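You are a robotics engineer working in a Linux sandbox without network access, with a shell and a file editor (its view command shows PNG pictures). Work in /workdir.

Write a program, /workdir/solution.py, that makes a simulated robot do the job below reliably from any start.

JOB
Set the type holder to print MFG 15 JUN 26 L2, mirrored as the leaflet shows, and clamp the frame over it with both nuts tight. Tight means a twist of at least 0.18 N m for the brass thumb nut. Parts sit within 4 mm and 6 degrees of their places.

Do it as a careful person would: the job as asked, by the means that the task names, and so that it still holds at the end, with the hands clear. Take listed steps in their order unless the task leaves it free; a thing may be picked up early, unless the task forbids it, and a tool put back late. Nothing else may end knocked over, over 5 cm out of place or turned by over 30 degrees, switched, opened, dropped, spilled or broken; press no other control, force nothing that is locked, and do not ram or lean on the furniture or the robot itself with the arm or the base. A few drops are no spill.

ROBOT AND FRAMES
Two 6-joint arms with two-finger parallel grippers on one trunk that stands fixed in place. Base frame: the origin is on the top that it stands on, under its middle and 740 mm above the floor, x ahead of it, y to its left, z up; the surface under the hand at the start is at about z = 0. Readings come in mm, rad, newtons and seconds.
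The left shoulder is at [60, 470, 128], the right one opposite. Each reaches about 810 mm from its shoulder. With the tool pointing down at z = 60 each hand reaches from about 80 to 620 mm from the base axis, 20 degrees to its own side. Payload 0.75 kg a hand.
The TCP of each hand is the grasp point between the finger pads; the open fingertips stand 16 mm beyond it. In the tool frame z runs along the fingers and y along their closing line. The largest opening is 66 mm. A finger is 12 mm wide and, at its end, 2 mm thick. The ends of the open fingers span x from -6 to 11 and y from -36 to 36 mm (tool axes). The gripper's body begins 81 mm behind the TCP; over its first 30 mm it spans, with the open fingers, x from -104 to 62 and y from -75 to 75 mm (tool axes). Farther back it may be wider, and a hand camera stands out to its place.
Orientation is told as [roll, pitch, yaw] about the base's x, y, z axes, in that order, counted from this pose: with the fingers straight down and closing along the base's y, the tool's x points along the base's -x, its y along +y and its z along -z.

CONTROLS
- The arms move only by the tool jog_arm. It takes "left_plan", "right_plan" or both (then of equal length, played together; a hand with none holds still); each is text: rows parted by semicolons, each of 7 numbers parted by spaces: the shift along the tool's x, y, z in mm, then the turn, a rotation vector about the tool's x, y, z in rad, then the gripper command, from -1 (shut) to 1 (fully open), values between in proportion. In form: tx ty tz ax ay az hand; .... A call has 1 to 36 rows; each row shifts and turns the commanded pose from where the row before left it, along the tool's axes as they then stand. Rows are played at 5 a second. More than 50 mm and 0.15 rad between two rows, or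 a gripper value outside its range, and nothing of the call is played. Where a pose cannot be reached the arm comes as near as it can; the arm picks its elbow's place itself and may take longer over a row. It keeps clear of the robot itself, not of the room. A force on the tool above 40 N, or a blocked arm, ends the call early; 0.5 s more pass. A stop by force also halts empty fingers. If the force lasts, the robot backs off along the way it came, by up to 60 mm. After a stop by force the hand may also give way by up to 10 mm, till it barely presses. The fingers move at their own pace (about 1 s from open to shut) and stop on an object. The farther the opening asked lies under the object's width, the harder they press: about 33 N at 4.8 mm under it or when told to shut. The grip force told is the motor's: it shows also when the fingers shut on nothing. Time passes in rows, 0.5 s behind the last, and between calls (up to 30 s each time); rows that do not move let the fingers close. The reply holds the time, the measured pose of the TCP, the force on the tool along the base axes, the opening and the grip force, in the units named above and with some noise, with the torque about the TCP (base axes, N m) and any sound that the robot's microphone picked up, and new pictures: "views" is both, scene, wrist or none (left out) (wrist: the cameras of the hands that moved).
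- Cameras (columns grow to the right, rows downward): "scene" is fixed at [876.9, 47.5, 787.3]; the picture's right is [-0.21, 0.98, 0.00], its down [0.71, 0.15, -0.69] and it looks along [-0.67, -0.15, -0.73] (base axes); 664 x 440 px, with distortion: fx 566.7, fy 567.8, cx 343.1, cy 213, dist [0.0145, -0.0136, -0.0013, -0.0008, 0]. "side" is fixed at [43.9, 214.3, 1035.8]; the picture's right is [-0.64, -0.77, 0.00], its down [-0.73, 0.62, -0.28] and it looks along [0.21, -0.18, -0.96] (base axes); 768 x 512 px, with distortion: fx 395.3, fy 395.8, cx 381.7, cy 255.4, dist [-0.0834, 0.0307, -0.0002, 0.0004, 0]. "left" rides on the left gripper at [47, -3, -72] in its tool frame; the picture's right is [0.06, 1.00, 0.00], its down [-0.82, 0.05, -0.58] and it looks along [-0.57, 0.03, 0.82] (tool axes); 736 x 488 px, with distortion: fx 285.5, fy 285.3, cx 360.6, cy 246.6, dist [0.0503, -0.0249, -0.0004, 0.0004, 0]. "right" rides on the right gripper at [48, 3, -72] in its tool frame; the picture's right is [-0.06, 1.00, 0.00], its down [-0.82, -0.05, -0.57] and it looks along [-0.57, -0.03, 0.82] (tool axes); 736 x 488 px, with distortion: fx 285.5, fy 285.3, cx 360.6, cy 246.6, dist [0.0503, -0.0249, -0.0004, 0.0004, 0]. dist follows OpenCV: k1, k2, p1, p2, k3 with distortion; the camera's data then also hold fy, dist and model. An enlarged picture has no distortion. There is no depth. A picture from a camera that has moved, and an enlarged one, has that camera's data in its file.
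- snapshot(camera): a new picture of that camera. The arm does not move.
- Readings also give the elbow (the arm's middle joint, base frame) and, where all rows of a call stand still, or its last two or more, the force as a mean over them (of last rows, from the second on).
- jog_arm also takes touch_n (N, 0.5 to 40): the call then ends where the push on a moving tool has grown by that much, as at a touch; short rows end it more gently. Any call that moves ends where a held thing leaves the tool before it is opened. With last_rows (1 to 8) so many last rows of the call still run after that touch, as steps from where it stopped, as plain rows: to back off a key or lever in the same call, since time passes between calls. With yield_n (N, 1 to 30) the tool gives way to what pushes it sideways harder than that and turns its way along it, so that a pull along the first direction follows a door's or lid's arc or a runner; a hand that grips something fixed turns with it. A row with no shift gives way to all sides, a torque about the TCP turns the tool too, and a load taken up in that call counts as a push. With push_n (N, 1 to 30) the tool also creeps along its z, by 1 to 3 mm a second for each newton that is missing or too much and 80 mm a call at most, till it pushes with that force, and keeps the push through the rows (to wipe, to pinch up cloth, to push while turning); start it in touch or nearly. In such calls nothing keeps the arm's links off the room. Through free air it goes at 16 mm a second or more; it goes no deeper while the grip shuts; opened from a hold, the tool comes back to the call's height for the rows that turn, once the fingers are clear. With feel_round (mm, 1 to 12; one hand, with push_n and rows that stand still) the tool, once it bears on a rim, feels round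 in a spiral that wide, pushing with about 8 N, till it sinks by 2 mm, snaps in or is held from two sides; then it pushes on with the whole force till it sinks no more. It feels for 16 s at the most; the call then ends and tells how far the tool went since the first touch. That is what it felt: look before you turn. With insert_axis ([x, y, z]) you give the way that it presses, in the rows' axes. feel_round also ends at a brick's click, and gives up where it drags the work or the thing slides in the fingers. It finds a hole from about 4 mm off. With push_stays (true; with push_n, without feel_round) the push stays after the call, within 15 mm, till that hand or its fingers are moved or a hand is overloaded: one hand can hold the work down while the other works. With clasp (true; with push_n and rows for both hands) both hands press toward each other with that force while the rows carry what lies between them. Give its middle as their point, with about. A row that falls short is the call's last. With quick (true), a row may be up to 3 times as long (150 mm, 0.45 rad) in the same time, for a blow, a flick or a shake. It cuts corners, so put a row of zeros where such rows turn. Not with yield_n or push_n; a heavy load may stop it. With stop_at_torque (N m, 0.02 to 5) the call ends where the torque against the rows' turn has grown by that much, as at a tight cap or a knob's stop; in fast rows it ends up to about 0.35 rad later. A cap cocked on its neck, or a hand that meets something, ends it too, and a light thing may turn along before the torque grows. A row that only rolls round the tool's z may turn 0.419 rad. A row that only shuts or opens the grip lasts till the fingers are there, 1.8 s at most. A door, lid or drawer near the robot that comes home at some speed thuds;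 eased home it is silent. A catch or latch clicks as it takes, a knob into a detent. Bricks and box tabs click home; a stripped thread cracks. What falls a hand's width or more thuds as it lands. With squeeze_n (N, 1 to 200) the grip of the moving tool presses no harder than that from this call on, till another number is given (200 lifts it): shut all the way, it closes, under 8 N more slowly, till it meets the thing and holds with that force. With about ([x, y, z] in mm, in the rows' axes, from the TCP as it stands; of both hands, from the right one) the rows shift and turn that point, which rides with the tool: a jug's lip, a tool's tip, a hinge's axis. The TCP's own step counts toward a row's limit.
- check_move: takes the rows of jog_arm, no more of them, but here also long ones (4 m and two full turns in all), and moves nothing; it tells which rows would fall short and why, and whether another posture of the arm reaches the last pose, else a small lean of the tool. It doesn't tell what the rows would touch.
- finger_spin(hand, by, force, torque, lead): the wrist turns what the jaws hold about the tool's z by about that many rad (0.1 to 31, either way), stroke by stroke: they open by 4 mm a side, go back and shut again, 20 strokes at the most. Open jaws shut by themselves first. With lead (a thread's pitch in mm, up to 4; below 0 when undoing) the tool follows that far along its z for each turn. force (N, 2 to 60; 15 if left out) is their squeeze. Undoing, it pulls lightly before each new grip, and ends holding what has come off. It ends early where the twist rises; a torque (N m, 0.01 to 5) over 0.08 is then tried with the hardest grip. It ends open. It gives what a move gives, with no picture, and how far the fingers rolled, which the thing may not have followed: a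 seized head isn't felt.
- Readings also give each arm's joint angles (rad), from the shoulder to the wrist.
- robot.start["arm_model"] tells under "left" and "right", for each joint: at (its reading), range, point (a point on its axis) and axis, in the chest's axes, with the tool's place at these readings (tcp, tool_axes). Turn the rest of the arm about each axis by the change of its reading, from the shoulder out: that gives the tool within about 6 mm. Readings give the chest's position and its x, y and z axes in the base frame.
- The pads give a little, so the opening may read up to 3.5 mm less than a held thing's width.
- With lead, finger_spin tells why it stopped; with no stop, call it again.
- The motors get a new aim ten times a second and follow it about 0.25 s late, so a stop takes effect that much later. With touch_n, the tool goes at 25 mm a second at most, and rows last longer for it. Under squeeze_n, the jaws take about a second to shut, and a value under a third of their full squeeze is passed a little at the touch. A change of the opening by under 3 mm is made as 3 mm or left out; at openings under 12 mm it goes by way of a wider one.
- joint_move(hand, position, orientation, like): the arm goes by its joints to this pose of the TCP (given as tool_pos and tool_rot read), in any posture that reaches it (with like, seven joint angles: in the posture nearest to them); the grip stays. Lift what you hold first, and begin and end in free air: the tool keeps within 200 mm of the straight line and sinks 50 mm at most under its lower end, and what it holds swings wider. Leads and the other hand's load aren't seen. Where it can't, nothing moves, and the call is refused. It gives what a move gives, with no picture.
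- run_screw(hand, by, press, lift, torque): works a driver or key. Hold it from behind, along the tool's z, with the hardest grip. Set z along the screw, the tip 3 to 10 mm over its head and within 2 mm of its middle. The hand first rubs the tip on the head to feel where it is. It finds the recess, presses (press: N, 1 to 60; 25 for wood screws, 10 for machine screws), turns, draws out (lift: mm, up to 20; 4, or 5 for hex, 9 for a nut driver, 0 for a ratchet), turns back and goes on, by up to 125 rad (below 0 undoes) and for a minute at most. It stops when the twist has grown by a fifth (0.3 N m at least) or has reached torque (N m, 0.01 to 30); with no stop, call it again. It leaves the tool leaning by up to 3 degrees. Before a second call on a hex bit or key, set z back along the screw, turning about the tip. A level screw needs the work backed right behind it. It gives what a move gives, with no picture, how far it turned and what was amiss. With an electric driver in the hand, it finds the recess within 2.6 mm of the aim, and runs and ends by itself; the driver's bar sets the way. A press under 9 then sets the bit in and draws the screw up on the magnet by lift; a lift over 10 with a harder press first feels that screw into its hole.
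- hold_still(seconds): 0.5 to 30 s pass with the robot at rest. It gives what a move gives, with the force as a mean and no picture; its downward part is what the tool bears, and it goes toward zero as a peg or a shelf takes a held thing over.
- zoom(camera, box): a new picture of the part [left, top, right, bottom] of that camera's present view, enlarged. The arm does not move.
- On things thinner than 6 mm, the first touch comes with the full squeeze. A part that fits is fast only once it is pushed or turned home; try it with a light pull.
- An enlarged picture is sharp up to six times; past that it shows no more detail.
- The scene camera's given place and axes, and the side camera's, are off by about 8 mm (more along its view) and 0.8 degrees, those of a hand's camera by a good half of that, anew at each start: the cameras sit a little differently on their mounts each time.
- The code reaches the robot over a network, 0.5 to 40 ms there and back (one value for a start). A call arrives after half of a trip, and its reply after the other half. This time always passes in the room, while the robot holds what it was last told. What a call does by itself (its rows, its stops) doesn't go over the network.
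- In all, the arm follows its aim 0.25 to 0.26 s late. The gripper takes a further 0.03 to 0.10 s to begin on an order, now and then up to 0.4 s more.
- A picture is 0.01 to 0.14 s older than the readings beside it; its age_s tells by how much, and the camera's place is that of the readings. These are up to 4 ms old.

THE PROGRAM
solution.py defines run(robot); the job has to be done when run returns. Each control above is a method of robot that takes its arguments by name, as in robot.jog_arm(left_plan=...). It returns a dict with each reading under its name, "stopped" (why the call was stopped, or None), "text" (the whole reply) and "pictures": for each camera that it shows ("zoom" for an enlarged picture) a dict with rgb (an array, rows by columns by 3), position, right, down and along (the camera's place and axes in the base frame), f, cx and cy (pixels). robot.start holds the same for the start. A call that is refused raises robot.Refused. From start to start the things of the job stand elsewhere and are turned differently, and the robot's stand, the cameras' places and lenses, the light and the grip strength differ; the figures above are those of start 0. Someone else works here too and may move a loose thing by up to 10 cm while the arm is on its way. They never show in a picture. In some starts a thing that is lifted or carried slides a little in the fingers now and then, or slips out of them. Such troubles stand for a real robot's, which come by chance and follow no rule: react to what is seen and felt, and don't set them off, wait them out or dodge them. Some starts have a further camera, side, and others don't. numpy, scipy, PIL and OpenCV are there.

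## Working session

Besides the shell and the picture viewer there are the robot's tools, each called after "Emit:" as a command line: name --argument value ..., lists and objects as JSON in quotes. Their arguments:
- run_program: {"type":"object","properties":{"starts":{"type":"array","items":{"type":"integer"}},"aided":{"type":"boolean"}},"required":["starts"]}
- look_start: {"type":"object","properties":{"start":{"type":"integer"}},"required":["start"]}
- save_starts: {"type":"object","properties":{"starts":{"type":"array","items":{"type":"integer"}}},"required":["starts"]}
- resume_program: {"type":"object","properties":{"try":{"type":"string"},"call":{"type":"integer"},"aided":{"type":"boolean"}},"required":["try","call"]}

Start 0 reads:
clock: 0.0
left_tool_pos: [326.1, 136.8, 252.7]
left_tool_rot: [0.017, 0.014, -0.007]
left_force: [0.3, 1.0, 0.5]
left_moment: [-0.04, 0.03, 0.0]
left_grip_width: 66.0
left_finger_force: 0.1
left_joint angles: [0.897, 0.26, 0.0, 1.143, 0.0, 1.759, 0.888]
left_elbow: [144.0, 364.9, 403.0]
right_tool_pos: [280.2, -66.9, 250.4]
right_tool_rot: [-0.019, 0.011, 0.005]
right_force: [-0.4, 0.6, 0.2]
right_moment: [-0.02, 0.04, -0.01]
right_grip_width: 66.0
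right_finger_force: 0.0
right_joint angles: [1.072, 0.4, 0.0, 0.939, 0.0, 1.826, 1.065]
right_elbow: [142.0, -318.8, 381.0]
chest position: [-0.0, 0.0, 127.8]
chest axes: [[1.0, 0.0, 0.0], [0.0, 1.0, 0.0], [0.0, 0.0, 1.0]]
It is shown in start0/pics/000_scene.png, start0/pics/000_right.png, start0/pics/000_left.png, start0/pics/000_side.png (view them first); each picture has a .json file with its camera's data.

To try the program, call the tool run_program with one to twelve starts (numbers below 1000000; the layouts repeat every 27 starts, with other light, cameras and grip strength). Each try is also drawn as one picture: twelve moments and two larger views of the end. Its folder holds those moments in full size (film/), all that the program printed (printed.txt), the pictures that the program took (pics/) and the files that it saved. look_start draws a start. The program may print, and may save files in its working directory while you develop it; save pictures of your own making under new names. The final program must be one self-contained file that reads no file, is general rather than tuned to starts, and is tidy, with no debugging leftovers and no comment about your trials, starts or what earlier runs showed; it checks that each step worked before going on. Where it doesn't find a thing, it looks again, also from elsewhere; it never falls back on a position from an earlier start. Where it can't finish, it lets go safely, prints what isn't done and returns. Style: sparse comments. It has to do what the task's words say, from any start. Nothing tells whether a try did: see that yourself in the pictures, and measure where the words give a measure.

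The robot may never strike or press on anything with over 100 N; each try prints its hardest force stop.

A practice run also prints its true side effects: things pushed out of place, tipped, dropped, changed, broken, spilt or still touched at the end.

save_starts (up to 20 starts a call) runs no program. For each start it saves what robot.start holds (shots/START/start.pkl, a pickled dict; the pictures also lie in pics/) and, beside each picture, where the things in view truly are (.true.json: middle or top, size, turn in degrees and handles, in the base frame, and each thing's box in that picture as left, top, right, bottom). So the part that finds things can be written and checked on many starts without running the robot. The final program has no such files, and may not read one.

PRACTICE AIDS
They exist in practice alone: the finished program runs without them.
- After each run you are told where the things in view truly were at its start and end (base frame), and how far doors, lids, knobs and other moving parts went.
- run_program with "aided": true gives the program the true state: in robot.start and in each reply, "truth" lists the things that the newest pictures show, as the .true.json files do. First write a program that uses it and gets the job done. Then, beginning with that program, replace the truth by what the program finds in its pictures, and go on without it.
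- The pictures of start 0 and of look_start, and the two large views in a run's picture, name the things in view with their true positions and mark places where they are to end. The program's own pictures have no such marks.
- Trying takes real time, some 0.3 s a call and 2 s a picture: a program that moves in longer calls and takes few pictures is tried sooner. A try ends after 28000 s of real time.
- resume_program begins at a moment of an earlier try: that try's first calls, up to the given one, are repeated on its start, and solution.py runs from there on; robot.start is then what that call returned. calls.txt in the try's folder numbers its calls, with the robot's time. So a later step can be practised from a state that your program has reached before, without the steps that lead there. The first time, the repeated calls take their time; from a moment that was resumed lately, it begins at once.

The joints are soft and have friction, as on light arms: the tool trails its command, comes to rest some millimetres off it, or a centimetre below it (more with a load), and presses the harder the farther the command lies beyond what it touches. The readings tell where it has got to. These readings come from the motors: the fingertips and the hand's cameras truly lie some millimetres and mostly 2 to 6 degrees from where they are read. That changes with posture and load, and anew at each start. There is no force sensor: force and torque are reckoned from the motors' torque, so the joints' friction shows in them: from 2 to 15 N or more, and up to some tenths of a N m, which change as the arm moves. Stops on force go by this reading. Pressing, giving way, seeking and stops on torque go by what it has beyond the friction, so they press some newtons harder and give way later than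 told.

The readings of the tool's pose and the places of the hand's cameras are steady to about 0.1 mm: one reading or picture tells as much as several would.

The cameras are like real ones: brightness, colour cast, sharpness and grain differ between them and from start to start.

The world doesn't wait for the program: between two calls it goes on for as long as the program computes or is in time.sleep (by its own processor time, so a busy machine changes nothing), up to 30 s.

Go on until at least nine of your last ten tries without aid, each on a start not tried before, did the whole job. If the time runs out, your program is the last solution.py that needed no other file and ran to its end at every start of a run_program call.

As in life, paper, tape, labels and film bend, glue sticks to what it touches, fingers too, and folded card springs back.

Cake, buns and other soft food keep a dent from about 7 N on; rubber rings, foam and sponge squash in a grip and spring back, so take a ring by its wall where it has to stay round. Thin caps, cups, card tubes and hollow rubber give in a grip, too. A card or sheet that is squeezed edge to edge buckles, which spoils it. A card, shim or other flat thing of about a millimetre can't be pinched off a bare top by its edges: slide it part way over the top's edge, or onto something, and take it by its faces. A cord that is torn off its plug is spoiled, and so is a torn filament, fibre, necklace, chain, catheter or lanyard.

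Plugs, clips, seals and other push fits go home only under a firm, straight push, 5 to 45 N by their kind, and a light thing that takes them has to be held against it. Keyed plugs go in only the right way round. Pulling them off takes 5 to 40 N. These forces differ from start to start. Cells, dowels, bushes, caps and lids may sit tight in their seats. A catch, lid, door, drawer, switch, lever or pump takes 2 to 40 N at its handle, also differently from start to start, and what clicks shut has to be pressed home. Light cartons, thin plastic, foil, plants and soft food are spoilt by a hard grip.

```bash
cd /workdir; ls -laR . | head -50; cat start0/pics/*.json; nproc; free -g; python3 -V
```

```text
.:
total 16
drwxr-xr-x  4 agent agent 4096 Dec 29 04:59 .
drwxr-xr-x 22 root  root  4096 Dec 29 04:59 ..
drwxr-xr-x  2 agent agent 4096 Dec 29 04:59 pics
drwxr-xr-x  3 agent agent 4096 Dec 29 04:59 start0

./pics:
total 8
drwxr-xr-x 2 agent agent 4096 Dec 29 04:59 .
drwxr-xr-x 4 agent agent 4096 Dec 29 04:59 ..

./start0:
total 12
drwxr-xr-x 3 agent agent 4096 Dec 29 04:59 .
drwxr-xr-x 4 agent agent 4096 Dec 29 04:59 ..
drwxr-xr-x 2 agent agent 4096 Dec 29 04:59 pics

./start0/pics:
total 2024
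drwxr-xr-x 2 agent agent   4096 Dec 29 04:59 .
drwxr-xr-x 3 agent agent   4096 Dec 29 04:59 ..
-rw-r--r-- 1 agent agent    272 Jan  1  1970 000_left.json
-rw-r--r-- 1 agent agent 529769 Jan  1  1970 000_left.png
-rw-r--r-- 1 agent agent    275 Jan  1  1970 000_right.json
-rw-r--r-- 1 agent agent 506891 Jan  1  1970 000_right.png
-rw-r--r-- 1 agent agent    272 Jan  1  1970 000_scene.json
-rw-r--r-- 1 agent agent 463542 Jan  1  1970 000_scene.png
-rw-r--r-- 1 agent agent    274 Jan  1  1970 000_side.json
-rw-r--r-- 1 agent agent 538060 Jan  1  1970 000_side.png
{"position": [278.7, 133.4, 325.1], "right": [-0.0534, 0.9984, 0.0168], "down": [0.8245, 0.0346, 0.5649], "along": [0.5634, 0.044, -0.825], "f": 285.5, "cx": 360.6, "cy": 246.6, "fy": 285.3, "dist": [0.0503, -0.0249, -0.0004, 0.0004, 0], "model": "radial", "age_s": 0.039}{"position": [233.7, -63.1, 322.2], "right": [0.0535, 0.9984, -0.0211], "down": [0.8231, -0.0322, 0.567], "along": [0.5654, -0.0477, -0.8235], "f": 285.5, "cx": 360.6, "cy": 246.6, "fy": 285.3, "dist": [0.0503, -0.0249, -0.0004, 0.0004, 0], "model": "radial", "age_s": 0.034}{"position": [876.9, 47.5, 787.3], "right": [-0.2131, 0.977, 0.0], "down": [0.7099, 0.1548, -0.687], "along": [-0.6713, -0.1464, -0.7266], "f": 566.7, "cx": 343.1, "cy": 213.0, "fy": 567.8, "dist": [0.0145, -0.0136, -0.0013, -0.0008, 0], "model": "radial", "age_s": 0.036}{"position": [43.9, 214.3, 1035.8], "right": [-0.6437, -0.7653, 0.0], "down": [-0.7345, 0.6178, -0.2809], "along": [0.215, -0.1808, -0.9597], "f": 395.3, "cx": 381.7, "cy": 255.4, "fy": 395.8, "dist": [-0.0834, 0.0307, -0.0002, 0.0004, 0], "model": "radial", "age_s": 0.026}2
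               total        used        free      shared  buff/cache   available
Mem:               3           0           3           0           0           3
Swap:              0           0           0
Python 3.13.15
```

View /workdir/start0/pics/000_scene.png

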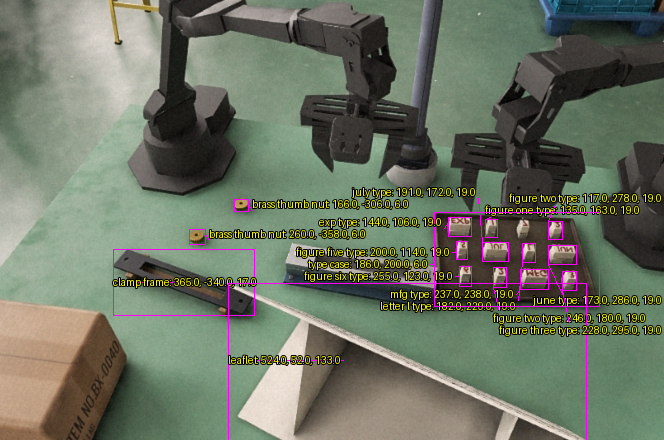

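View /workdir/start0/pics/000_right.png

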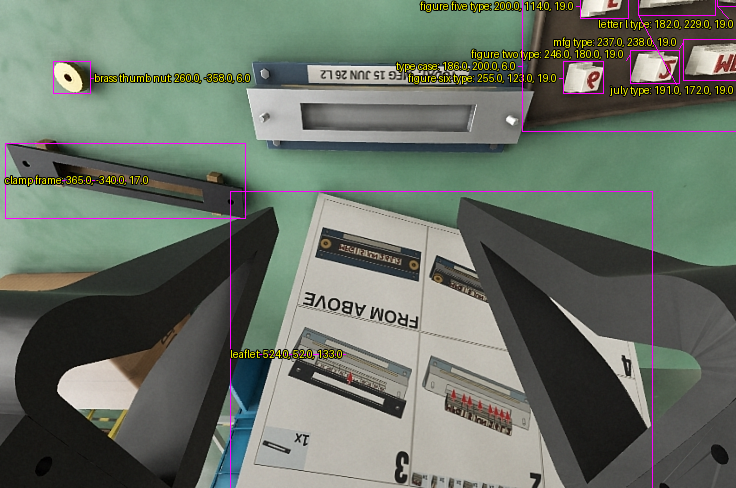

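View /workdir/start0/pics/000_left.png

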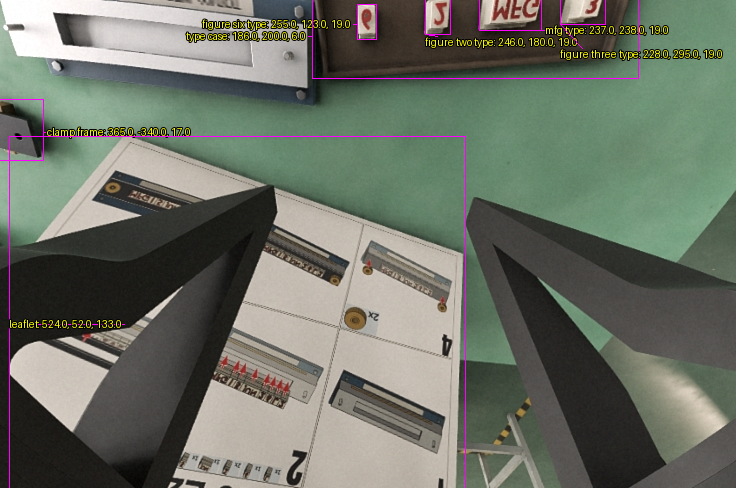

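View /workdir/start0/pics/000_side.png

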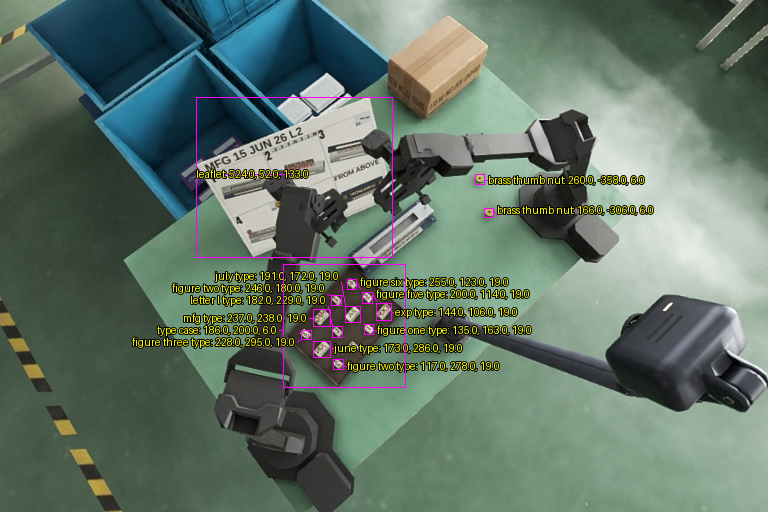

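Emit:
save_starts --starts '[0,1,2,3,4,5,6,7,8,9,10,11,12,13,14,15,16,17,18,19]'

```text
shots/0: start.pkl, pics/000_scene.true.json, pics/000_right.true.json, pics/000_left.true.json, pics/000_side.true.json
shots/1: start.pkl, pics/000_scene.true.json, pics/000_right.true.json, pics/000_left.true.json, pics/000_side.true.json
shots/2: start.pkl, pics/000_scene.true.json, pics/000_right.true.json, pics/000_left.true.json, pics/000_side.true.json
shots/3: start.pkl, pics/000_scene.true.json, pics/000_right.true.json, pics/000_left.true.json, pics/000_side.true.json
shots/4: start.pkl, pics/000_scene.true.json, pics/000_right.true.json, pics/000_left.true.json, pics/000_side.true.json
shots/5: start.pkl, pics/000_scene.true.json, pics/000_right.true.json, pics/000_left.true.json, pics/000_side.true.json
shots/6: start.pkl, pics/000_scene.true.json, pics/000_right.true.json, pics/000_left.true.json, pics/000_side.true.json
shots/7: start.pkl, pics/000_scene.true.json, pics/000_right.true.json, pics/000_left.true.json, pics/000_side.true.json
shots/8: start.pkl, pics/000_scene.true.json, pics/000_right.true.json, pics/000_left.true.json, pics/000_side.true.json
shots/9: start.pkl, pics/000_scene.true.json, pics/000_right.true.json, pics/000_left.true.json, pics/000_side.true.json
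shots/10: start.pkl, pics/000_scene.true.json, pics/000_right.true.json, pics/000_left.true.json, pics/000_side.true.json
shots/11: start.pkl, pics/000_scene.true.json, pics/000_right.true.json, pics/000_left.true.json, pics/000_side.true.json
shots/12: start.pkl, pics/000_scene.true.json, pics/000_right.true.json, pics/000_left.true.json, pics/000_side.true.json
shots/13: start.pkl, pics/000_scene.true.json, pics/000_right.true.json, pics/000_left.true.json, pics/000_side.true.json
shots/14: start.pkl, pics/000_scene.true.json, pics/000_right.true.json, pics/000_left.true.json, pics/000_side.true.json
shots/15: start.pkl, pics/000_scene.true.json, pics/000_right.true.json, pics/000_left.true.json, pics/000_side.true.json
shots/16: start.pkl, pics/000_scene.true.json, pics/000_right.true.json, pics/000_left.true.json, pics/000_side.true.json
shots/17: start.pkl, pics/000_scene.true.json, pics/000_right.true.json, pics/000_left.true.json, pics/000_side.true.json
shots/18: start.pkl, pics/000_scene.true.json, pics/000_right.true.json, pics/000_left.true.json, pics/000_side.true.json
shots/19: start.pkl, pics/000_scene.true.json, pics/000_right.true.json, pics/000_left.true.json, pics/000_side.true.json
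```

Emit:
look_start --start 1

```text
clock: 0.0
left_tool_pos: [344.7, 290.9, 228.8]
left_tool_rot: [0.012, 0.017, -0.004]
left_force: [0.1, -0.9, -0.3]
left_moment: [0.01, -0.04, 0.03]
left_grip_width: 66.1
left_finger_force: 0.1
left_joint angles: [0.562, -0.063, 0.0, 1.642, 0.0, 1.583, 0.559]
left_elbow: [94.1, 448.1, 431.1]
right_tool_pos: [349.6, -41.6, 226.3]
right_tool_rot: [-0.018, 0.012, 0.01]
right_force: [1.6, 3.1, 1.3]
right_moment: [-0.04, -0.01, 0.0]
right_grip_width: 66.1
right_finger_force: 0.1
right_joint angles: [0.976, 0.724, 0.0, 0.463, 0.0, 1.977, 0.965]
right_elbow: [196.1, -268.1, 313.0]
chest position: [-0.0, -0.1, 128.1]
chest axes: [[1.0, 0.0, 0.0], [0.0, 1.0, 0.0], [0.0, 0.0, 1.0]]
pictures: runs/002_start1/pics/000_scene.png, runs/002_start1/pics/000_right.png, runs/002_start1/pics/000_left.png, runs/002_start1/pics/000_side.png
```

Emit:
save_starts --starts '[20,21,22,23,24,25,26,27,28,29,30,31,32,33,34,35,36,37,38,39]'

```text
shots/20: start.pkl, pics/000_scene.true.json, pics/000_right.true.json, pics/000_left.true.json, pics/000_side.true.json
shots/21: start.pkl, pics/000_scene.true.json, pics/000_right.true.json, pics/000_left.true.json, pics/000_side.true.json
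shots/22: start.pkl, pics/000_scene.true.json, pics/000_right.true.json, pics/000_left.true.json, pics/000_side.true.json
shots/23: start.pkl, pics/000_scene.true.json, pics/000_right.true.json, pics/000_left.true.json, pics/000_side.true.json
shots/24: start.pkl, pics/000_scene.true.json, pics/000_right.true.json, pics/000_left.true.json, pics/000_side.true.json
shots/25: start.pkl, pics/000_scene.true.json, pics/000_right.true.json, pics/000_left.true.json, pics/000_side.true.json
shots/26: start.pkl, pics/000_scene.true.json, pics/000_right.true.json, pics/000_left.true.json, pics/000_side.true.json
shots/27: start.pkl, pics/000_scene.true.json, pics/000_right.true.json, pics/000_left.true.json, pics/000_side.true.json
shots/28: start.pkl, pics/000_scene.true.json, pics/000_right.true.json, pics/000_left.true.json, pics/000_side.true.json
shots/29: start.pkl, pics/000_scene.true.json, pics/000_right.true.json, pics/000_left.true.json, pics/000_side.true.json
shots/30: start.pkl, pics/000_scene.true.json, pics/000_right.true.json, pics/000_left.true.json, pics/000_side.true.json
shots/31: start.pkl, pics/000_scene.true.json, pics/000_right.true.json, pics/000_left.true.json, pics/000_side.true.json
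shots/32: start.pkl, pics/000_scene.true.json, pics/000_right.true.json, pics/000_left.true.json, pics/000_side.true.json
shots/33: start.pkl, pics/000_scene.true.json, pics/000_right.true.json, pics/000_left.true.json, pics/000_side.true.json
shots/34: start.pkl, pics/000_scene.true.json, pics/000_right.true.json, pics/000_left.true.json, pics/000_side.true.json
shots/35: start.pkl, pics/000_scene.true.json, pics/000_right.true.json, pics/000_left.true.json, pics/000_side.true.json
shots/36: start.pkl, pics/000_scene.true.json, pics/000_right.true.json, pics/000_left.true.json, pics/000_side.true.json
shots/37: start.pkl, pics/000_scene.true.json, pics/000_right.true.json, pics/000_left.true.json, pics/000_side.true.json
shots/38: start.pkl, pics/000_scene.true.json, pics/000_right.true.json, pics/000_left.true.json, pics/000_side.true.json
shots/39: start.pkl, pics/000_scene.true.json, pics/000_right.true.json, pics/000_left.true.json, pics/000_side.true.json
```

```bash
cd /workdir; ls shots/0 shots/0/pics; cat shots/0/pics/000_scene.true.json; echo; cat shots/0/pics/000_right.true.json; echo; python3 -c "
import pickle
d=pickle.load(open('shots/0/start.pkl','rb'))
for k,v in d.items():
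    if k=='pictures':
        for c,p in v.items(): print(c,{a:(b if a!='rgb' else b.shape) for a,b in p.items()})
    else: print(k,repr(v))
"; pip list 2>/dev/null
```

```text
shots/0:
pics
start.pkl

shots/0/pics:
000_left.json
000_left.png
000_left.true.json
000_right.json
000_right.png
000_right.true.json
000_scene.json
000_scene.png
000_scene.true.json
000_side.json
000_side.png
000_side.true.json
{"time_s": 0.0, "things": [{"name": "mfg type", "centre": [237.0, 238.0, 19.0], "size": [36.0, 22.0, 30.0], "yaw": -81.0, "tilt": 0, "foot_top_z": [4.0, 34.0], "box": [520, 269, 548, 289]}, {"name": "figure one type", "centre": [135.0, 163.0, 19.0], "size": [14.0, 22.0, 30.0], "yaw": -81.0, "tilt": 0, "foot_top_z": [4.0, 34.0], "box": [485, 219, 497, 237]}, {"name": "figure five type", "centre": [200.0, 114.0, 19.0], "size": [14.0, 22.0, 30.0], "yaw": -81.0, "tilt": 0, "foot_top_z": [4.0, 34.0], "box": [456, 241, 467, 259]}, {"name": "june type", "centre": [173.0, 286.0, 19.0], "size": [36.0, 22.0, 30.0], "yaw": -81.0, "tilt": 0, "foot_top_z": [4.0, 34.0], "box": [548, 245, 576, 264]}, {"name": "figure two type", "centre": [117.0, 278.0, 19.0], "size": [14.0, 22.0, 30.0], "yaw": -81.0, "tilt": 0, "foot_top_z": [4.0, 34.0], "box": [548, 221, 562, 239]}, {"name": "figure six type", "centre": [255.0, 123.0, 19.0], "size": [14.0, 22.0, 30.0], "yaw": -81.0, "tilt": 0, "foot_top_z": [4.0, 34.0], "box": [459, 266, 471, 286]}, {"name": "letter l type", "centre": [182.0, 229.0, 19.0], "size": [14.0, 22.0, 30.0], "yaw": -81.0, "tilt": 0, "foot_top_z": [4.0, 34.0], "box": [522, 243, 535, 262]}, {"name": "figure two type", "centre": [246.0, 180.0, 19.0], "size": [14.0, 22.0, 30.0], "yaw": -81.0, "tilt": 0, "foot_top_z": [4.0, 34.0], "box": [493, 267, 506, 287]}, {"name": "clamp frame",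 "centre": [365.0, -340.0, 17.0], "size": [252.0, 40.0, 5.0], "yaw": -101.0, "tilt": 0, "foot_top_z": [14.0, 19.0], "box": [113, 249, 254, 315]}, {"name": "brass thumb nut", "centre": [166.0, -306.0, 6.0], "size": [26.0, 26.0, 11.0], "yaw": 48.0, "tilt": 0, "foot_top_z": [0.0, 11.0], "box": [234, 199, 248, 211]}, {"name": "brass thumb nut", "centre": [260.0, -358.0, 6.0], "size": [26.0, 26.0, 11.0], "yaw": 91.0, "tilt": 0, "foot_top_z": [0.0, 11.0], "box": [189, 229, 205, 244]}, {"name": "leaflet", "centre": [524.0, 52.0, 133.0], "size": [420.0, 193.0, 265.0], "yaw": -105.0, "tilt": 0, "foot_top_z": [0.0, 265.0], "box": [228, 283, 586, 441]}, {"name": "july type", "centre": [191.0, 172.0, 19.0], "size": [36.0, 22.0, 30.0], "yaw": -81.0, "tilt": 0, "foot_top_z": [4.0, 34.0], "box": [482, 242, 508, 261]}, {"name": "type case", "centre": [186.0, 200.0, 6.0], "size": [260.0, 190.0, 12.0], "yaw": -81.0, "tilt": 0, "foot_top_z": [0.0, 12.0], "box": [434, 212, 599, 306]}, {"name": "exp type", "centre": [144.0, 106.0, 19.0], "size": [36.0, 22.0, 30.0], "yaw": -81.0, "tilt": 0, "foot_top_z": [4.0, 34.0], "box": [448, 217, 471, 236]}, {"name": "figure three type", "centre": [228.0, 295.0, 19.0], "size": [14.0, 22.0, 30.0], "yaw": -81.0, "tilt": 0, "foot_top_z": [4.0, 34.0], "box": [562, 271, 576, 290]}]}
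{"time_s": 0.0, "things": [{"name": "mfg type", "centre": [237.0, 238.0, 19.0], "size": [36.0, 22.0, 30.0], "yaw": -81.0, "tilt": 0, "foot_top_z": [4.0, 34.0], "box": [683, 39, 751, 80]}, {"name": "figure one type", "centre": [135.0, 163.0, 19.0], "size": [14.0, 22.0, 30.0], "yaw": -81.0, "tilt": 0, "foot_top_z": [4.0, 34.0]}, {"name": "figure five type", "centre": [200.0, 114.0, 19.0], "size": [14.0, 22.0, 30.0], "yaw": -81.0, "tilt": 0, "foot_top_z": [4.0, 34.0], "box": [580, -20, 628, 18]}, {"name": "june type", "centre": [173.0, 286.0, 19.0], "size": [36.0, 22.0, 30.0], "yaw": -81.0, "tilt": 0, "foot_top_z": [4.0, 34.0]}, {"name": "figure two type", "centre": [117.0, 278.0, 19.0], "size": [14.0, 22.0, 30.0], "yaw": -81.0, "tilt": 0, "foot_top_z": [4.0, 34.0]}, {"name": "figure six type", "centre": [255.0, 123.0, 19.0], "size": [14.0, 22.0, 30.0], "yaw": -81.0, "tilt": 0, "foot_top_z": [4.0, 34.0], "box": [563, 61, 603, 93]}, {"name": "letter l type", "centre": [182.0, 229.0, 19.0], "size": [14.0, 22.0, 30.0], "yaw": -81.0, "tilt": 0, "foot_top_z": [4.0, 34.0], "box": [717, -8, 739, 6]}, {"name": "figure two type", "centre": [246.0, 180.0, 19.0], "size": [14.0, 22.0, 30.0], "yaw": -81.0, "tilt": 0, "foot_top_z": [4.0, 34.0], "box": [630, 50, 679, 83]}, {"name": "clamp frame", "centre": [365.0, -340.0, 17.0], "size": [252.0, 40.0, 5.0], "yaw": -101.0, "tilt": 0, "foot_top_z": [14.0, 19.0], "box": [5, 143, 245, 218]}, {"name": "brass thumb nut", "centre": [166.0, -306.0, 6.0], "size": [26.0, 26.0, 11.0], "yaw": 48.0, "tilt": 0, "foot_top_z": [0.0, 11.0]}, {"name": "brass thumb nut", "centre": [260.0, -358.0, 6.0], "size": [26.0, 26.0, 11.0], "yaw": 91.0, "tilt": 0, "foot_top_z": [0.0, 11.0], "box": [53, 61, 90, 93]}, {"name": "leaflet", "centre": [524.0, 52.0, 133.0], "size":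 [420.0, 193.0, 265.0], "yaw": -105.0, "tilt": 0, "foot_top_z": [0.0, 265.0], "box": [230, 191, 652, 514]}, {"name": "july type", "centre": [191.0, 172.0, 19.0], "size": [36.0, 22.0, 30.0], "yaw": -81.0, "tilt": 0, "foot_top_z": [4.0, 34.0], "box": [638, -18, 715, 15]}, {"name": "type case", "centre": [186.0, 200.0, 6.0], "size": [260.0, 190.0, 12.0], "yaw": -81.0, "tilt": 0, "foot_top_z": [0.0, 12.0], "box": [522, -21, 755, 131]}, {"name": "exp type", "centre": [144.0, 106.0, 19.0], "size": [36.0, 22.0, 30.0], "yaw": -81.0, "tilt": 0, "foot_top_z": [4.0, 34.0]}, {"name": "figure three type", "centre": [228.0, 295.0, 19.0], "size": [14.0, 22.0, 30.0], "yaw": -81.0, "tilt": 0, "foot_top_z": [4.0, 34.0]}]}
stopped None
text 'clock: 0.0\nleft_tool_pos: [326.1, 136.8, 252.7]\nleft_tool_rot: [0.017, 0.014, -0.007]\nleft_force: [0.3, 1.0, 0.5]\nleft_moment: [-0.04, 0.03, 0.0]\nleft_grip_width: 66.0\nleft_finger_force: 0.1\nleft_joint angles: [0.897, 0.26, 0.0, 1.143, 0.0, 1.759, 0.888]\nleft_elbow: [144.0, 364.9, 403.0]\nright_tool_pos: [280.2, -66.9, 250.4]\nright_tool_rot: [-0.019, 0.011, 0.005]\nright_force: [-0.4, 0.6, 0.2]\nright_moment: [-0.02, 0.04, -0.01]\nright_grip_width: 66.0\nright_finger_force: 0.0\nright_joint angles: [1.072, 0.4, 0.0, 0.939, 0.0, 1.826, 1.065]\nright_elbow: [142.0, -318.8, 381.0]\nchest position: [-0.0, 0.0, 127.8]\nchest axes: [[1.0, 0.0, 0.0], [0.0, 1.0, 0.0], [0.0, 0.0, 1.0]]'
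clock 0.0
left_tool_pos [326.1, 136.8, 252.7]
left_tool_rot [0.017, 0.014, -0.007]
left_force [0.3, 1.0, 0.5]
left_moment [-0.04, 0.03, 0.0]
left_grip_width 66.0
left_finger_force 0.1
left_joint angles [0.897, 0.26, 0.0, 1.143, 0.0, 1.759, 0.888]
left_elbow [144.0, 364.9, 403.0]
right_tool_pos [280.2, -66.9, 250.4]
right_tool_rot [-0.019, 0.011, 0.005]
right_force [-0.4, 0.6, 0.2]
right_moment [-0.02, 0.04, -0.01]
right_grip_width 66.0
right_finger_force 0.0
right_joint angles [1.072, 0.4, 0.0, 0.939, 0.0, 1.826, 1.065]
right_elbow [142.0, -318.8, 381.0]
chest position [-0.0, 0.0, 127.8]
chest axes [[1.0, 0.0, 0.0], [0.0, 1.0, 0.0], [0.0, 0.0, 1.0]]
scene {'position': array([876.9,  47.5, 787.3]), 'right': array([-0.2131,  0.977 ,  0.    ]), 'down': array([ 0.7099,  0.1548, -0.687 ]), 'along': array([-0.6713, -0.1464, -0.7266]), 'f': 566.7, 'cx': 343.1, 'cy': 213.0, 'fy': 567.8, 'dist': array([ 0.0145, -0.0136, -0.0013, -0.0008,  0.    ]), 'model': 'radial', 'age_s': 0.036, 'rgb': (440, 664, 3)}
right {'position': array([233.7, -63.1, 322.2]), 'right': array([ 0.0535,  0.9984, -0.0211]), 'down': array([ 0.8231, -0.0322,  0.567 ]), 'along': array([ 0.5654, -0.0477, -0.8235]), 'f': 285.5, 'cx': 360.6, 'cy': 246.6, 'fy': 285.3, 'dist': array([ 0.0503, -0.0249, -0.0004,  0.0004,  0.    ]), 'model': 'radial', 'age_s': 0.034, 'rgb': (488, 736, 3)}
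left {'position': array([278.7, 133.4, 325.1]), 'right': array([-0.0534,  0.9984,  0.0168]), 'down': array([0.8245, 0.0346, 0.5649]), 'along': array([ 0.5634,  0.044 , -0.825 ]), 'f': 285.5, 'cx': 360.6, 'cy': 246.6, 'fy': 285.3, 'dist': array([ 0.0503, -0.0249, -0.0004,  0.0004,  0.    ]), 'model': 'radial', 'age_s': 0.039, 'rgb': (488, 736, 3)}
side {'position': array([  43.9,  214.3, 1035.8]), 'right': array([-0.6437, -0.7653,  0.    ]), 'down': array([-0.7345,  0.6178, -0.2809]), 'along': array([ 0.215 , -0.1808, -0.9597]), 'f': 395.3, 'cx': 381.7, 'cy': 255.4, 'fy': 395.8, 'dist': array([-0.0834,  0.0307, -0.0002,  0.0004,  0.    ]), 'model': 'radial', 'age_s': 0.026, 'rgb': (512, 768, 3)}
arm_model {'left': {'at': [0.89675, 0.26093, 0.0, 1.14337, 0.00017, 1.75947, 0.88925], 'range': [[-3.05433, 3.05433], [-1.81514, 1.22173], [0.0, 0.0], [0.03491, 3.10669], [-3.05433, 3.05433], [-1.8326, 2.19911], [-3.05433, 3.05433]], 'point': [[60.0, 470.0, -48.0], [60.0, 470.0, 0.0], [60.0, 470.0, 0.0], [144.2, 364.6, 274.5], [267.3, 210.5, 307.7], [328.9, 133.4, 324.2], [327.4, 135.2, 219.5]], 'axis': [[0.0, 0.0, -1.0], [0.7813, 0.6241, 0.0], [0.0, 0.0, 0.0], [0.7813, 0.6241, 0.0], [-0.6155, 0.7705, -0.1657], [0.7814, 0.6241, -0.0002], [0.014, -0.0171, 0.9998]], 'slides': [False, False, False, False, False, False, False], 'tcp': [326.1, 136.8, 124.5], 'tool_axes': [[-0.9999, 0.0067, 0.0133], [0.0069, 0.9998, 0.017], [-0.0132, 0.0171, -0.9998]]}, 'right': {'at': [1.07093, 0.40055, 0.0, 0.93846, 0.00087, 1.82509, 1.0643], 'range': [[-3.05433, 3.05433], [-1.81514, 1.22173], [0.0, 0.0], [0.03491, 3.10669], [-3.05433, 3.05433], [-1.8326, 2.19911], [-3.05433, 3.05433]], 'point': [[60.0, -470.0, -48.0], [60.0, -470.0, 0.0], [60.0, -470.0, 0.0], [142.3, -319.2, 253.1], [235.7, -148.4, 299.0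], [282.3, -63.0, 322.0], [281.1, -65.0, 217.3]], 'axis': [[0.0, 0.0, 1.0], [-0.8776, 0.4794, 0.0], [0.0, 0.0, 0.0], [-0.8776, 0.4794, 0.0], [0.4665, 0.8541, 0.2298], [-0.8777, 0.4792, 0.0008], [-0.0115, -0.0193, -0.9997]], 'slides': [False, False, False, False, False, False, False], 'tcp': [280.1, -66.8, 122.3], 'tool_axes': [[-0.9999, -0.006, 0.0108], [-0.0062, 0.9998, -0.0192], [-0.0107, -0.0193, -0.9998]]}}
```

```bash
cd /workdir; python3 -c "import cv2,scipy,numpy;print(cv2.__version__,scipy.__version__,numpy.__version__)"; python3 -c "import torch" ; python3 -c "import matplotlib"; python3 -c "import sklearn"; which gcc g++; mkdir -p tmp; cat > tmp/mont.py <<'E'
import pickle,cv2,numpy as np,json,sys
for k in range(3):
    ims=[]
    for s in range(9*k,9*k+9):
        d=pickle.load(open(f'shots/{s}/start.pkl','rb'))
        im=d['pictures']['scene']['rgb'][:,:,::-1].copy()
        im=cv2.resize(im,(664,440))
        cv2.putText(im,str(s)+' '+','.join(d['pictures']),(5,20),0,0.6,(0,255,255),2)
        ims.append(im)
    cv2.imwrite(f'tmp/m{k}.png',np.vstack([np.hstack(ims[i*3:i*3+3]) for i in range(3)]))
E
python3 tmp/mont.py
python3 - <<'E'
import json,pickle,glob
for s in range(40):
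    T={}
    for f in glob.glob(f'shots/{s}/pics/*.true.json'):
        for t in json.load(open(f))['things']:
            T[(t['name'],tuple(t['centre']))]=t
    d=pickle.load(open(f'shots/{s}/start.pkl','rb'))
    print(s,[ (k[0][:9],[int(x) for x in k[1][:2]],int(t['yaw'])) for k,t in sorted(T.items()) if 'type' not in k[0] or 'case' in k[0] or 'holder' in k[0]], len(T), list(d['pictures']), d['arm_model']['left']['point'][1],d['arm_model']['right']['point'][1])
E
```

```text
4.12.0 1.16.1 2.3.5
0 [('brass thu', [166, -306], 48), ('brass thu', [260, -358], 91), ('clamp fra', [365, -340], -101), ('leaflet', [524, 52], -105), ('type case', [186, 200], -81)] 16 ['scene', 'right', 'left', 'side'] [60.0, 470.0, 0.0] [60.0, -470.0, 0.0]
1 [('brass thu', [34, -262], -89), ('brass thu', [144, -135], 90), ('clamp fra', [256, -345], -90), ('leaflet', [454, 56], -85), ('type case', [164, 235], -73)] 16 ['scene', 'right', 'left', 'side'] [60.0, 470.0, 0.0] [60.0, -470.0, 0.0]
2 [('brass thu', [150, 26], -95), ('brass thu', [345, -379], 29), ('clamp fra', [251, -351], -74), ('leaflet', [480, -97], -84), ('type case', [256, 287], -104)] 16 ['scene', 'right', 'left', 'side'] [60.0, 470.0, 0.0] [60.0, -470.0, 0.0]
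3 [('brass thu', [339, -58], 25), ('brass thu', [341, -112], 76), ('clamp fra', [311, -349], -59), ('leaflet', [552, 34], -92), ('type case', [287, 275], -97)] 16 ['scene', 'right', 'left', 'side'] [60.0, 470.0, 0.0] [60.0, -470.0, 0.0]
4 [('brass thu', [236, -249], 74), ('brass thu', [378, 47], 79), ('clamp fra', [346, -340], -115), ('type case', [216, 238], -111)] 16 ['scene', 'right', 'left', 'side'] [60.0, 470.0, 0.0] [60.0, -470.0, 0.0]
5 [('brass thu', [167, -397], 172), ('brass thu', [399, -24], -3), ('clamp fra', [402, -374], -78), ('type case', [178, 220], -60)] 16 ['scene', 'right', 'left', 'side'] [60.0, 470.0, 0.0] [60.0, -470.0, 0.0]
6 [('brass thu', [152, -356], 0), ('brass thu', [194, -76], 152), ('clamp fra', [334, -257], -110), ('leaflet', [560, 23], -83), ('type case', [270, 328], -107)] 16 ['scene', 'right', 'left', 'side'] [60.0, 470.0, 0.0] [60.0, -470.0, 0.0]
7 [('brass thu', [38, -216], 31), ('brass thu', [127, -199], 169), ('clamp fra', [262, -355], -90), ('leaflet', [513, -34], -81), ('type case', [145, 231], -57)] 16 ['scene', 'right', 'left', 'side'] [60.0, 470.0, 0.0] [60.0, -470.0, 0.0]
8 [('brass thu', [154, 1], -175), ('brass thu', [357, -94], -69), ('clamp fra', [268, -306], -120), ('leaflet', [529, 22], -93), ('type case', [166, 220], -94)] 16 ['scene', 'right', 'left', 'side'] [60.0, 470.0, 0.0] [60.0, -470.0, 0.0]
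9 [('brass thu', [159, -371], -125), ('brass thu', [296, -181], -73), ('clamp fra', [320, -342], -99), ('type case', [346, 294], -83)] 16 ['scene', 'right', 'left', 'side'] [60.0, 470.0, 0.0] [60.0, -470.0, 0.0]
10 [('brass thu', [354, -16], -74), ('brass thu', [380, -119], -117), ('clamp fra', [238, -322], -99), ('leaflet', [563, -46], -101), ('type case', [193, 249], -120)] 16 ['scene', 'right', 'left', 'side'] [60.0, 470.0, 0.0] [60.0, -470.0, 0.0]
11 [('brass thu', [174, -79], -83), ('brass thu', [298, -74], -166), ('clamp fra', [263, -333], -81), ('frame res', [263, -333], -81), ('sealed bo', [550, -490], -86), ('type case', [196, 245], -111)] 16 ['scene', 'right', 'left', 'side'] [60.0, 470.0, 0.0] [60.0, -470.0, 0.0]
12 [('brass thu', [55, -181], 65), ('brass thu', [301, -8], -39), ('clamp fra', [267, -286], -115), ('leaflet', [468, 30], -92), ('type case', [224, 222], -96)] 16 ['scene', 'right', 'left', 'side'] [60.0, 470.0, 0.0] [60.0, -470.0, 0.0]
13 [('brass thu', [314, -436], 171), ('brass thu', [321, -183], -36), ('clamp fra', [207, -344], -87), ('leaflet', [538, -7], -90), ('type case', [223, 261], -74)] 16 ['scene', 'right', 'left', 'side'] [60.0, 470.0, 0.0] [60.0, -470.0, 0.0]
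14 [('brass thu', [350, -10], 83), ('brass thu', [396, -50], 88), ('clamp fra', [240, -351], -84), ('leaflet', [539, -45], -88), ('type case', [242, 268], -80)] 16 ['scene', 'right', 'left', 'side'] [60.0, 470.0, 0.0] [60.0, -470.0, 0.0]
15 [('brass thu', [125, -125], -140), ('brass thu', [350, -42], -1), ('clamp fra', [348, -352], -82), ('type case', [273, 270], -72)] 16 ['scene', 'right', 'left', 'side'] [60.0, 470.0, 0.0] [60.0, -470.0, 0.0]
16 [('brass thu', [292, -59], -83), ('brass thu', [373, 38], -83), ('clamp fra', [305, -340], -63), ('leaflet', [529, -124], -89), ('type case', [291, 237], -93)] 16 ['scene', 'right', 'left', 'side'] [60.0, 470.0, 0.0] [60.0, -470.0, 0.0]
17 [('brass thu', [183, -199], -60), ('brass thu', [321, -69], 88), ('clamp fra', [354, -308], -88), ('leaflet', [515, 16], -90), ('type case', [252, 270], -75)] 16 ['scene', 'right', 'left', 'side'] [60.0, 470.0, 0.0] [60.0, -470.0, 0.0]
18 [('brass thu', [200, -74], -121), ('brass thu', [338, -127], -105), ('clamp fra', [220, -366], -92), ('leaflet', [498, 66], -92), ('type case', [212, 238], -96)] 16 ['scene', 'right', 'left', 'side'] [60.0, 470.0, 0.0] [60.0, -470.0, 0.0]
19 [('brass thu', [109, 0], -96), ('brass thu', [192, -230], 132), ('clamp fra', [327, -362], -83), ('leaflet', [496, 33], -88), ('type case', [227, 247], -116)] 16 ['scene', 'right', 'left', 'side'] [60.0, 470.0, 0.0] [60.0, -470.0, 0.0]
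20 [('brass thu', [182, -165], 142), ('brass thu', [369, -287], 176), ('clamp fra', [208, -388], -76), ('leaflet', [535, -105], -93), ('type case', [239, 240], -63)] 16 ['scene', 'right', 'left', 'side'] [60.0, 470.0, 0.0] [60.0, -470.0, 0.0]
21 [('brass thu', [234, -307], 63), ('brass thu', [298, -219], -106), ('clamp fra', [326, -377], -86), ('leaflet', [434, 52], -87), ('type case', [169, 250], -72)] 16 ['scene', 'right', 'left', 'side'] [60.0, 470.0, 0.0] [60.0, -470.0, 0.0]
22 [('brass thu', [107, -340], 69), ('brass thu', [341, -84], 177), ('clamp fra', [314, -342], -117), ('leaflet', [596, -12], -91), ('type case', [315, 315], -78)] 16 ['scene', 'right', 'left', 'side'] [60.0, 470.0, 0.0] [60.0, -470.0, 0.0]
23 [('brass thu', [203, -210], 92), ('brass thu', [315, -159], 62), ('clamp fra', [311, -355], -73), ('leaflet', [538, -67], -92), ('type case', [244, 263], -78)] 16 ['scene', 'right', 'left', 'side'] [60.0, 470.0, 0.0] [60.0, -470.0, 0.0]
24 [('brass thu', [359, -83], -86), ('brass thu', [447, -208], 63), ('clamp fra', [333, -294], -112), ('leaflet', [577, 51], -88), ('type case', [255, 312], -107)] 16 ['scene', 'right', 'left', 'side'] [60.0, 470.0, 0.0] [60.0, -470.0, 0.0]
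25 [('brass thu', [96, -137], 29), ('brass thu', [330, -149], 108), ('clamp fra', [306, -399], -113), ('leaflet', [508, -111], -87), ('type case', [233, 246], -113)] 16 ['scene', 'right', 'left', 'side'] [60.0, 470.0, 0.0] [60.0, -470.0, 0.0]
26 [('brass thu', [82, -243], 131), ('brass thu', [448, -322], -6), ('clamp fra', [303, -351], -107), ('leaflet', [511, -56], -93), ('type case', [206, 236], -91)] 16 ['scene', 'right', 'left', 'side'] [60.0, 470.0, 0.0] [60.0, -470.0, 0.0]
27 [('brass thu', [167, -305], 48), ('brass thu', [260, -358], 91), ('clamp fra', [365, -339], -101), ('frame res', [365, -339], -101), ('leaflet', [524, 52], -105), ('type case', [186, 200], -81)] 16 ['scene', 'right', 'left', 'side'] [60.0, 470.0, 0.0] [60.0, -470.0, 0.0]
28 [('brass thu', [34, -262], -89), ('brass thu', [144, -135], 90), ('clamp fra', [256, -345], -90), ('leaflet', [454, 57], -85), ('type case', [164, 235], -73)] 16 ['scene', 'right', 'left', 'side'] [60.0, 470.0, 0.0] [60.0, -470.0, 0.0]
29 [('brass thu', [150, 26], -95), ('brass thu', [345, -379], 29), ('clamp fra', [252, -351], -74), ('leaflet', [480, -97], -84), ('type case', [256, 287], -104)] 16 ['scene', 'right', 'left', 'side'] [60.0, 470.0, 0.0] [60.0, -470.0, 0.0]
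30 [('brass thu', [339, -58], 25), ('brass thu', [341, -112], 76), ('clamp fra', [311, -348], -59), ('leaflet', [552, 35], -92), ('type case', [287, 275], -97)] 16 ['scene', 'right', 'left', 'side'] [60.0, 470.0, 0.0] [60.0, -470.0, 0.0]
31 [('brass thu', [236, -249], 74), ('brass thu', [378, 47], 79), ('clamp fra', [346, -339], -115), ('leaflet', [542, -19], -92), ('type case', [216, 238], -111)] 16 ['scene', 'right', 'left', 'side'] [60.0, 470.0, 0.0] [60.0, -470.0, 0.0]
32 [('brass thu', [167, -397], 172), ('brass thu', [399, -24], -3), ('clamp fra', [402, -375], -78), ('type case', [178, 220], -60)] 16 ['scene', 'right', 'left', 'side'] [60.0, 470.0, 0.0] [60.0, -470.0, 0.0]
33 [('brass thu', [152, -356], 0), ('brass thu', [194, -76], 152), ('clamp fra', [335, -257], -110), ('leaflet', [560, 23], -83), ('type case', [270, 328], -107)] 16 ['scene', 'right', 'left', 'side'] [60.0, 470.0, 0.0] [60.0, -470.0, 0.0]
34 [('brass thu', [38, -216], 31), ('brass thu', [127, -199], 169), ('clamp fra', [261, -355], -90), ('leaflet', [513, -34], -81), ('type case', [146, 231], -57)] 16 ['scene', 'right', 'left', 'side'] [60.0, 470.0, 0.0] [60.0, -470.0, 0.0]
35 [('brass thu', [154, 1], -175), ('brass thu', [357, -94], -69), ('clamp fra', [268, -306], -120), ('leaflet', [529, 22], -93), ('type case', [166, 220], -94)] 16 ['scene', 'right', 'left', 'side'] [60.0, 470.0, 0.0] [60.0, -470.0, 0.0]
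36 [('brass thu', [159, -371], -125), ('brass thu', [296, -181], -73), ('clamp fra', [321, -342], -99), ('leaflet', [584, -24], -94), ('type case', [346, 294], -83)] 16 ['scene', 'right', 'left', 'side'] [60.0, 470.0, 0.0] [60.0, -470.0, 0.0]
37 [('brass thu', [354, -16], -74), ('brass thu', [380, -119], -117), ('clamp fra', [238, -322], -99), ('leaflet', [563, -46], -101), ('type case', [193, 249], -120)] 16 ['scene', 'right', 'left', 'side'] [60.0, 470.0, 0.0] [60.0, -470.0, 0.0]
38 [('brass thu', [174, -79], -83), ('brass thu', [298, -74], -166), ('clamp fra', [263, -333], -81), ('leaflet', [494, -102], -77), ('type case', [196, 245], -111)] 16 ['scene', 'right', 'left', 'side'] [60.0, 470.0, 0.0] [60.0, -470.0, 0.0]
39 [('brass thu', [55, -181], 65), ('brass thu', [301, -8], -39), ('clamp fra', [267, -286], -115), ('leaflet', [468, 30], -92), ('type case', [224, 222], -96)] 16 ['scene', 'right', 'left', 'side'] [60.0, 470.0, 0.0] [60.0, -470.0, 0.0]Traceback (most recent call last):
  File "<string>", line 1, in <module>
    import torch
ModuleNotFoundError: No module named 'torch'
Traceback (most recent call last):
  File "<string>", line 1, in <module>
    import matplotlib
ModuleNotFoundError: No module named 'matplotlib'
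Traceback (most recent call last):
  File "<string>", line 1, in <module>
    import sklearn
ModuleNotFoundError: No module named 'sklearn'
which: no gcc in (/usr/local/sbin:/usr/local/bin:/usr/sbin:/usr/bin:/sbin:/bin)
which: no g++ in (/usr/local/sbin:/usr/local/bin:/usr/sbin:/usr/bin:/sbin:/bin)
```

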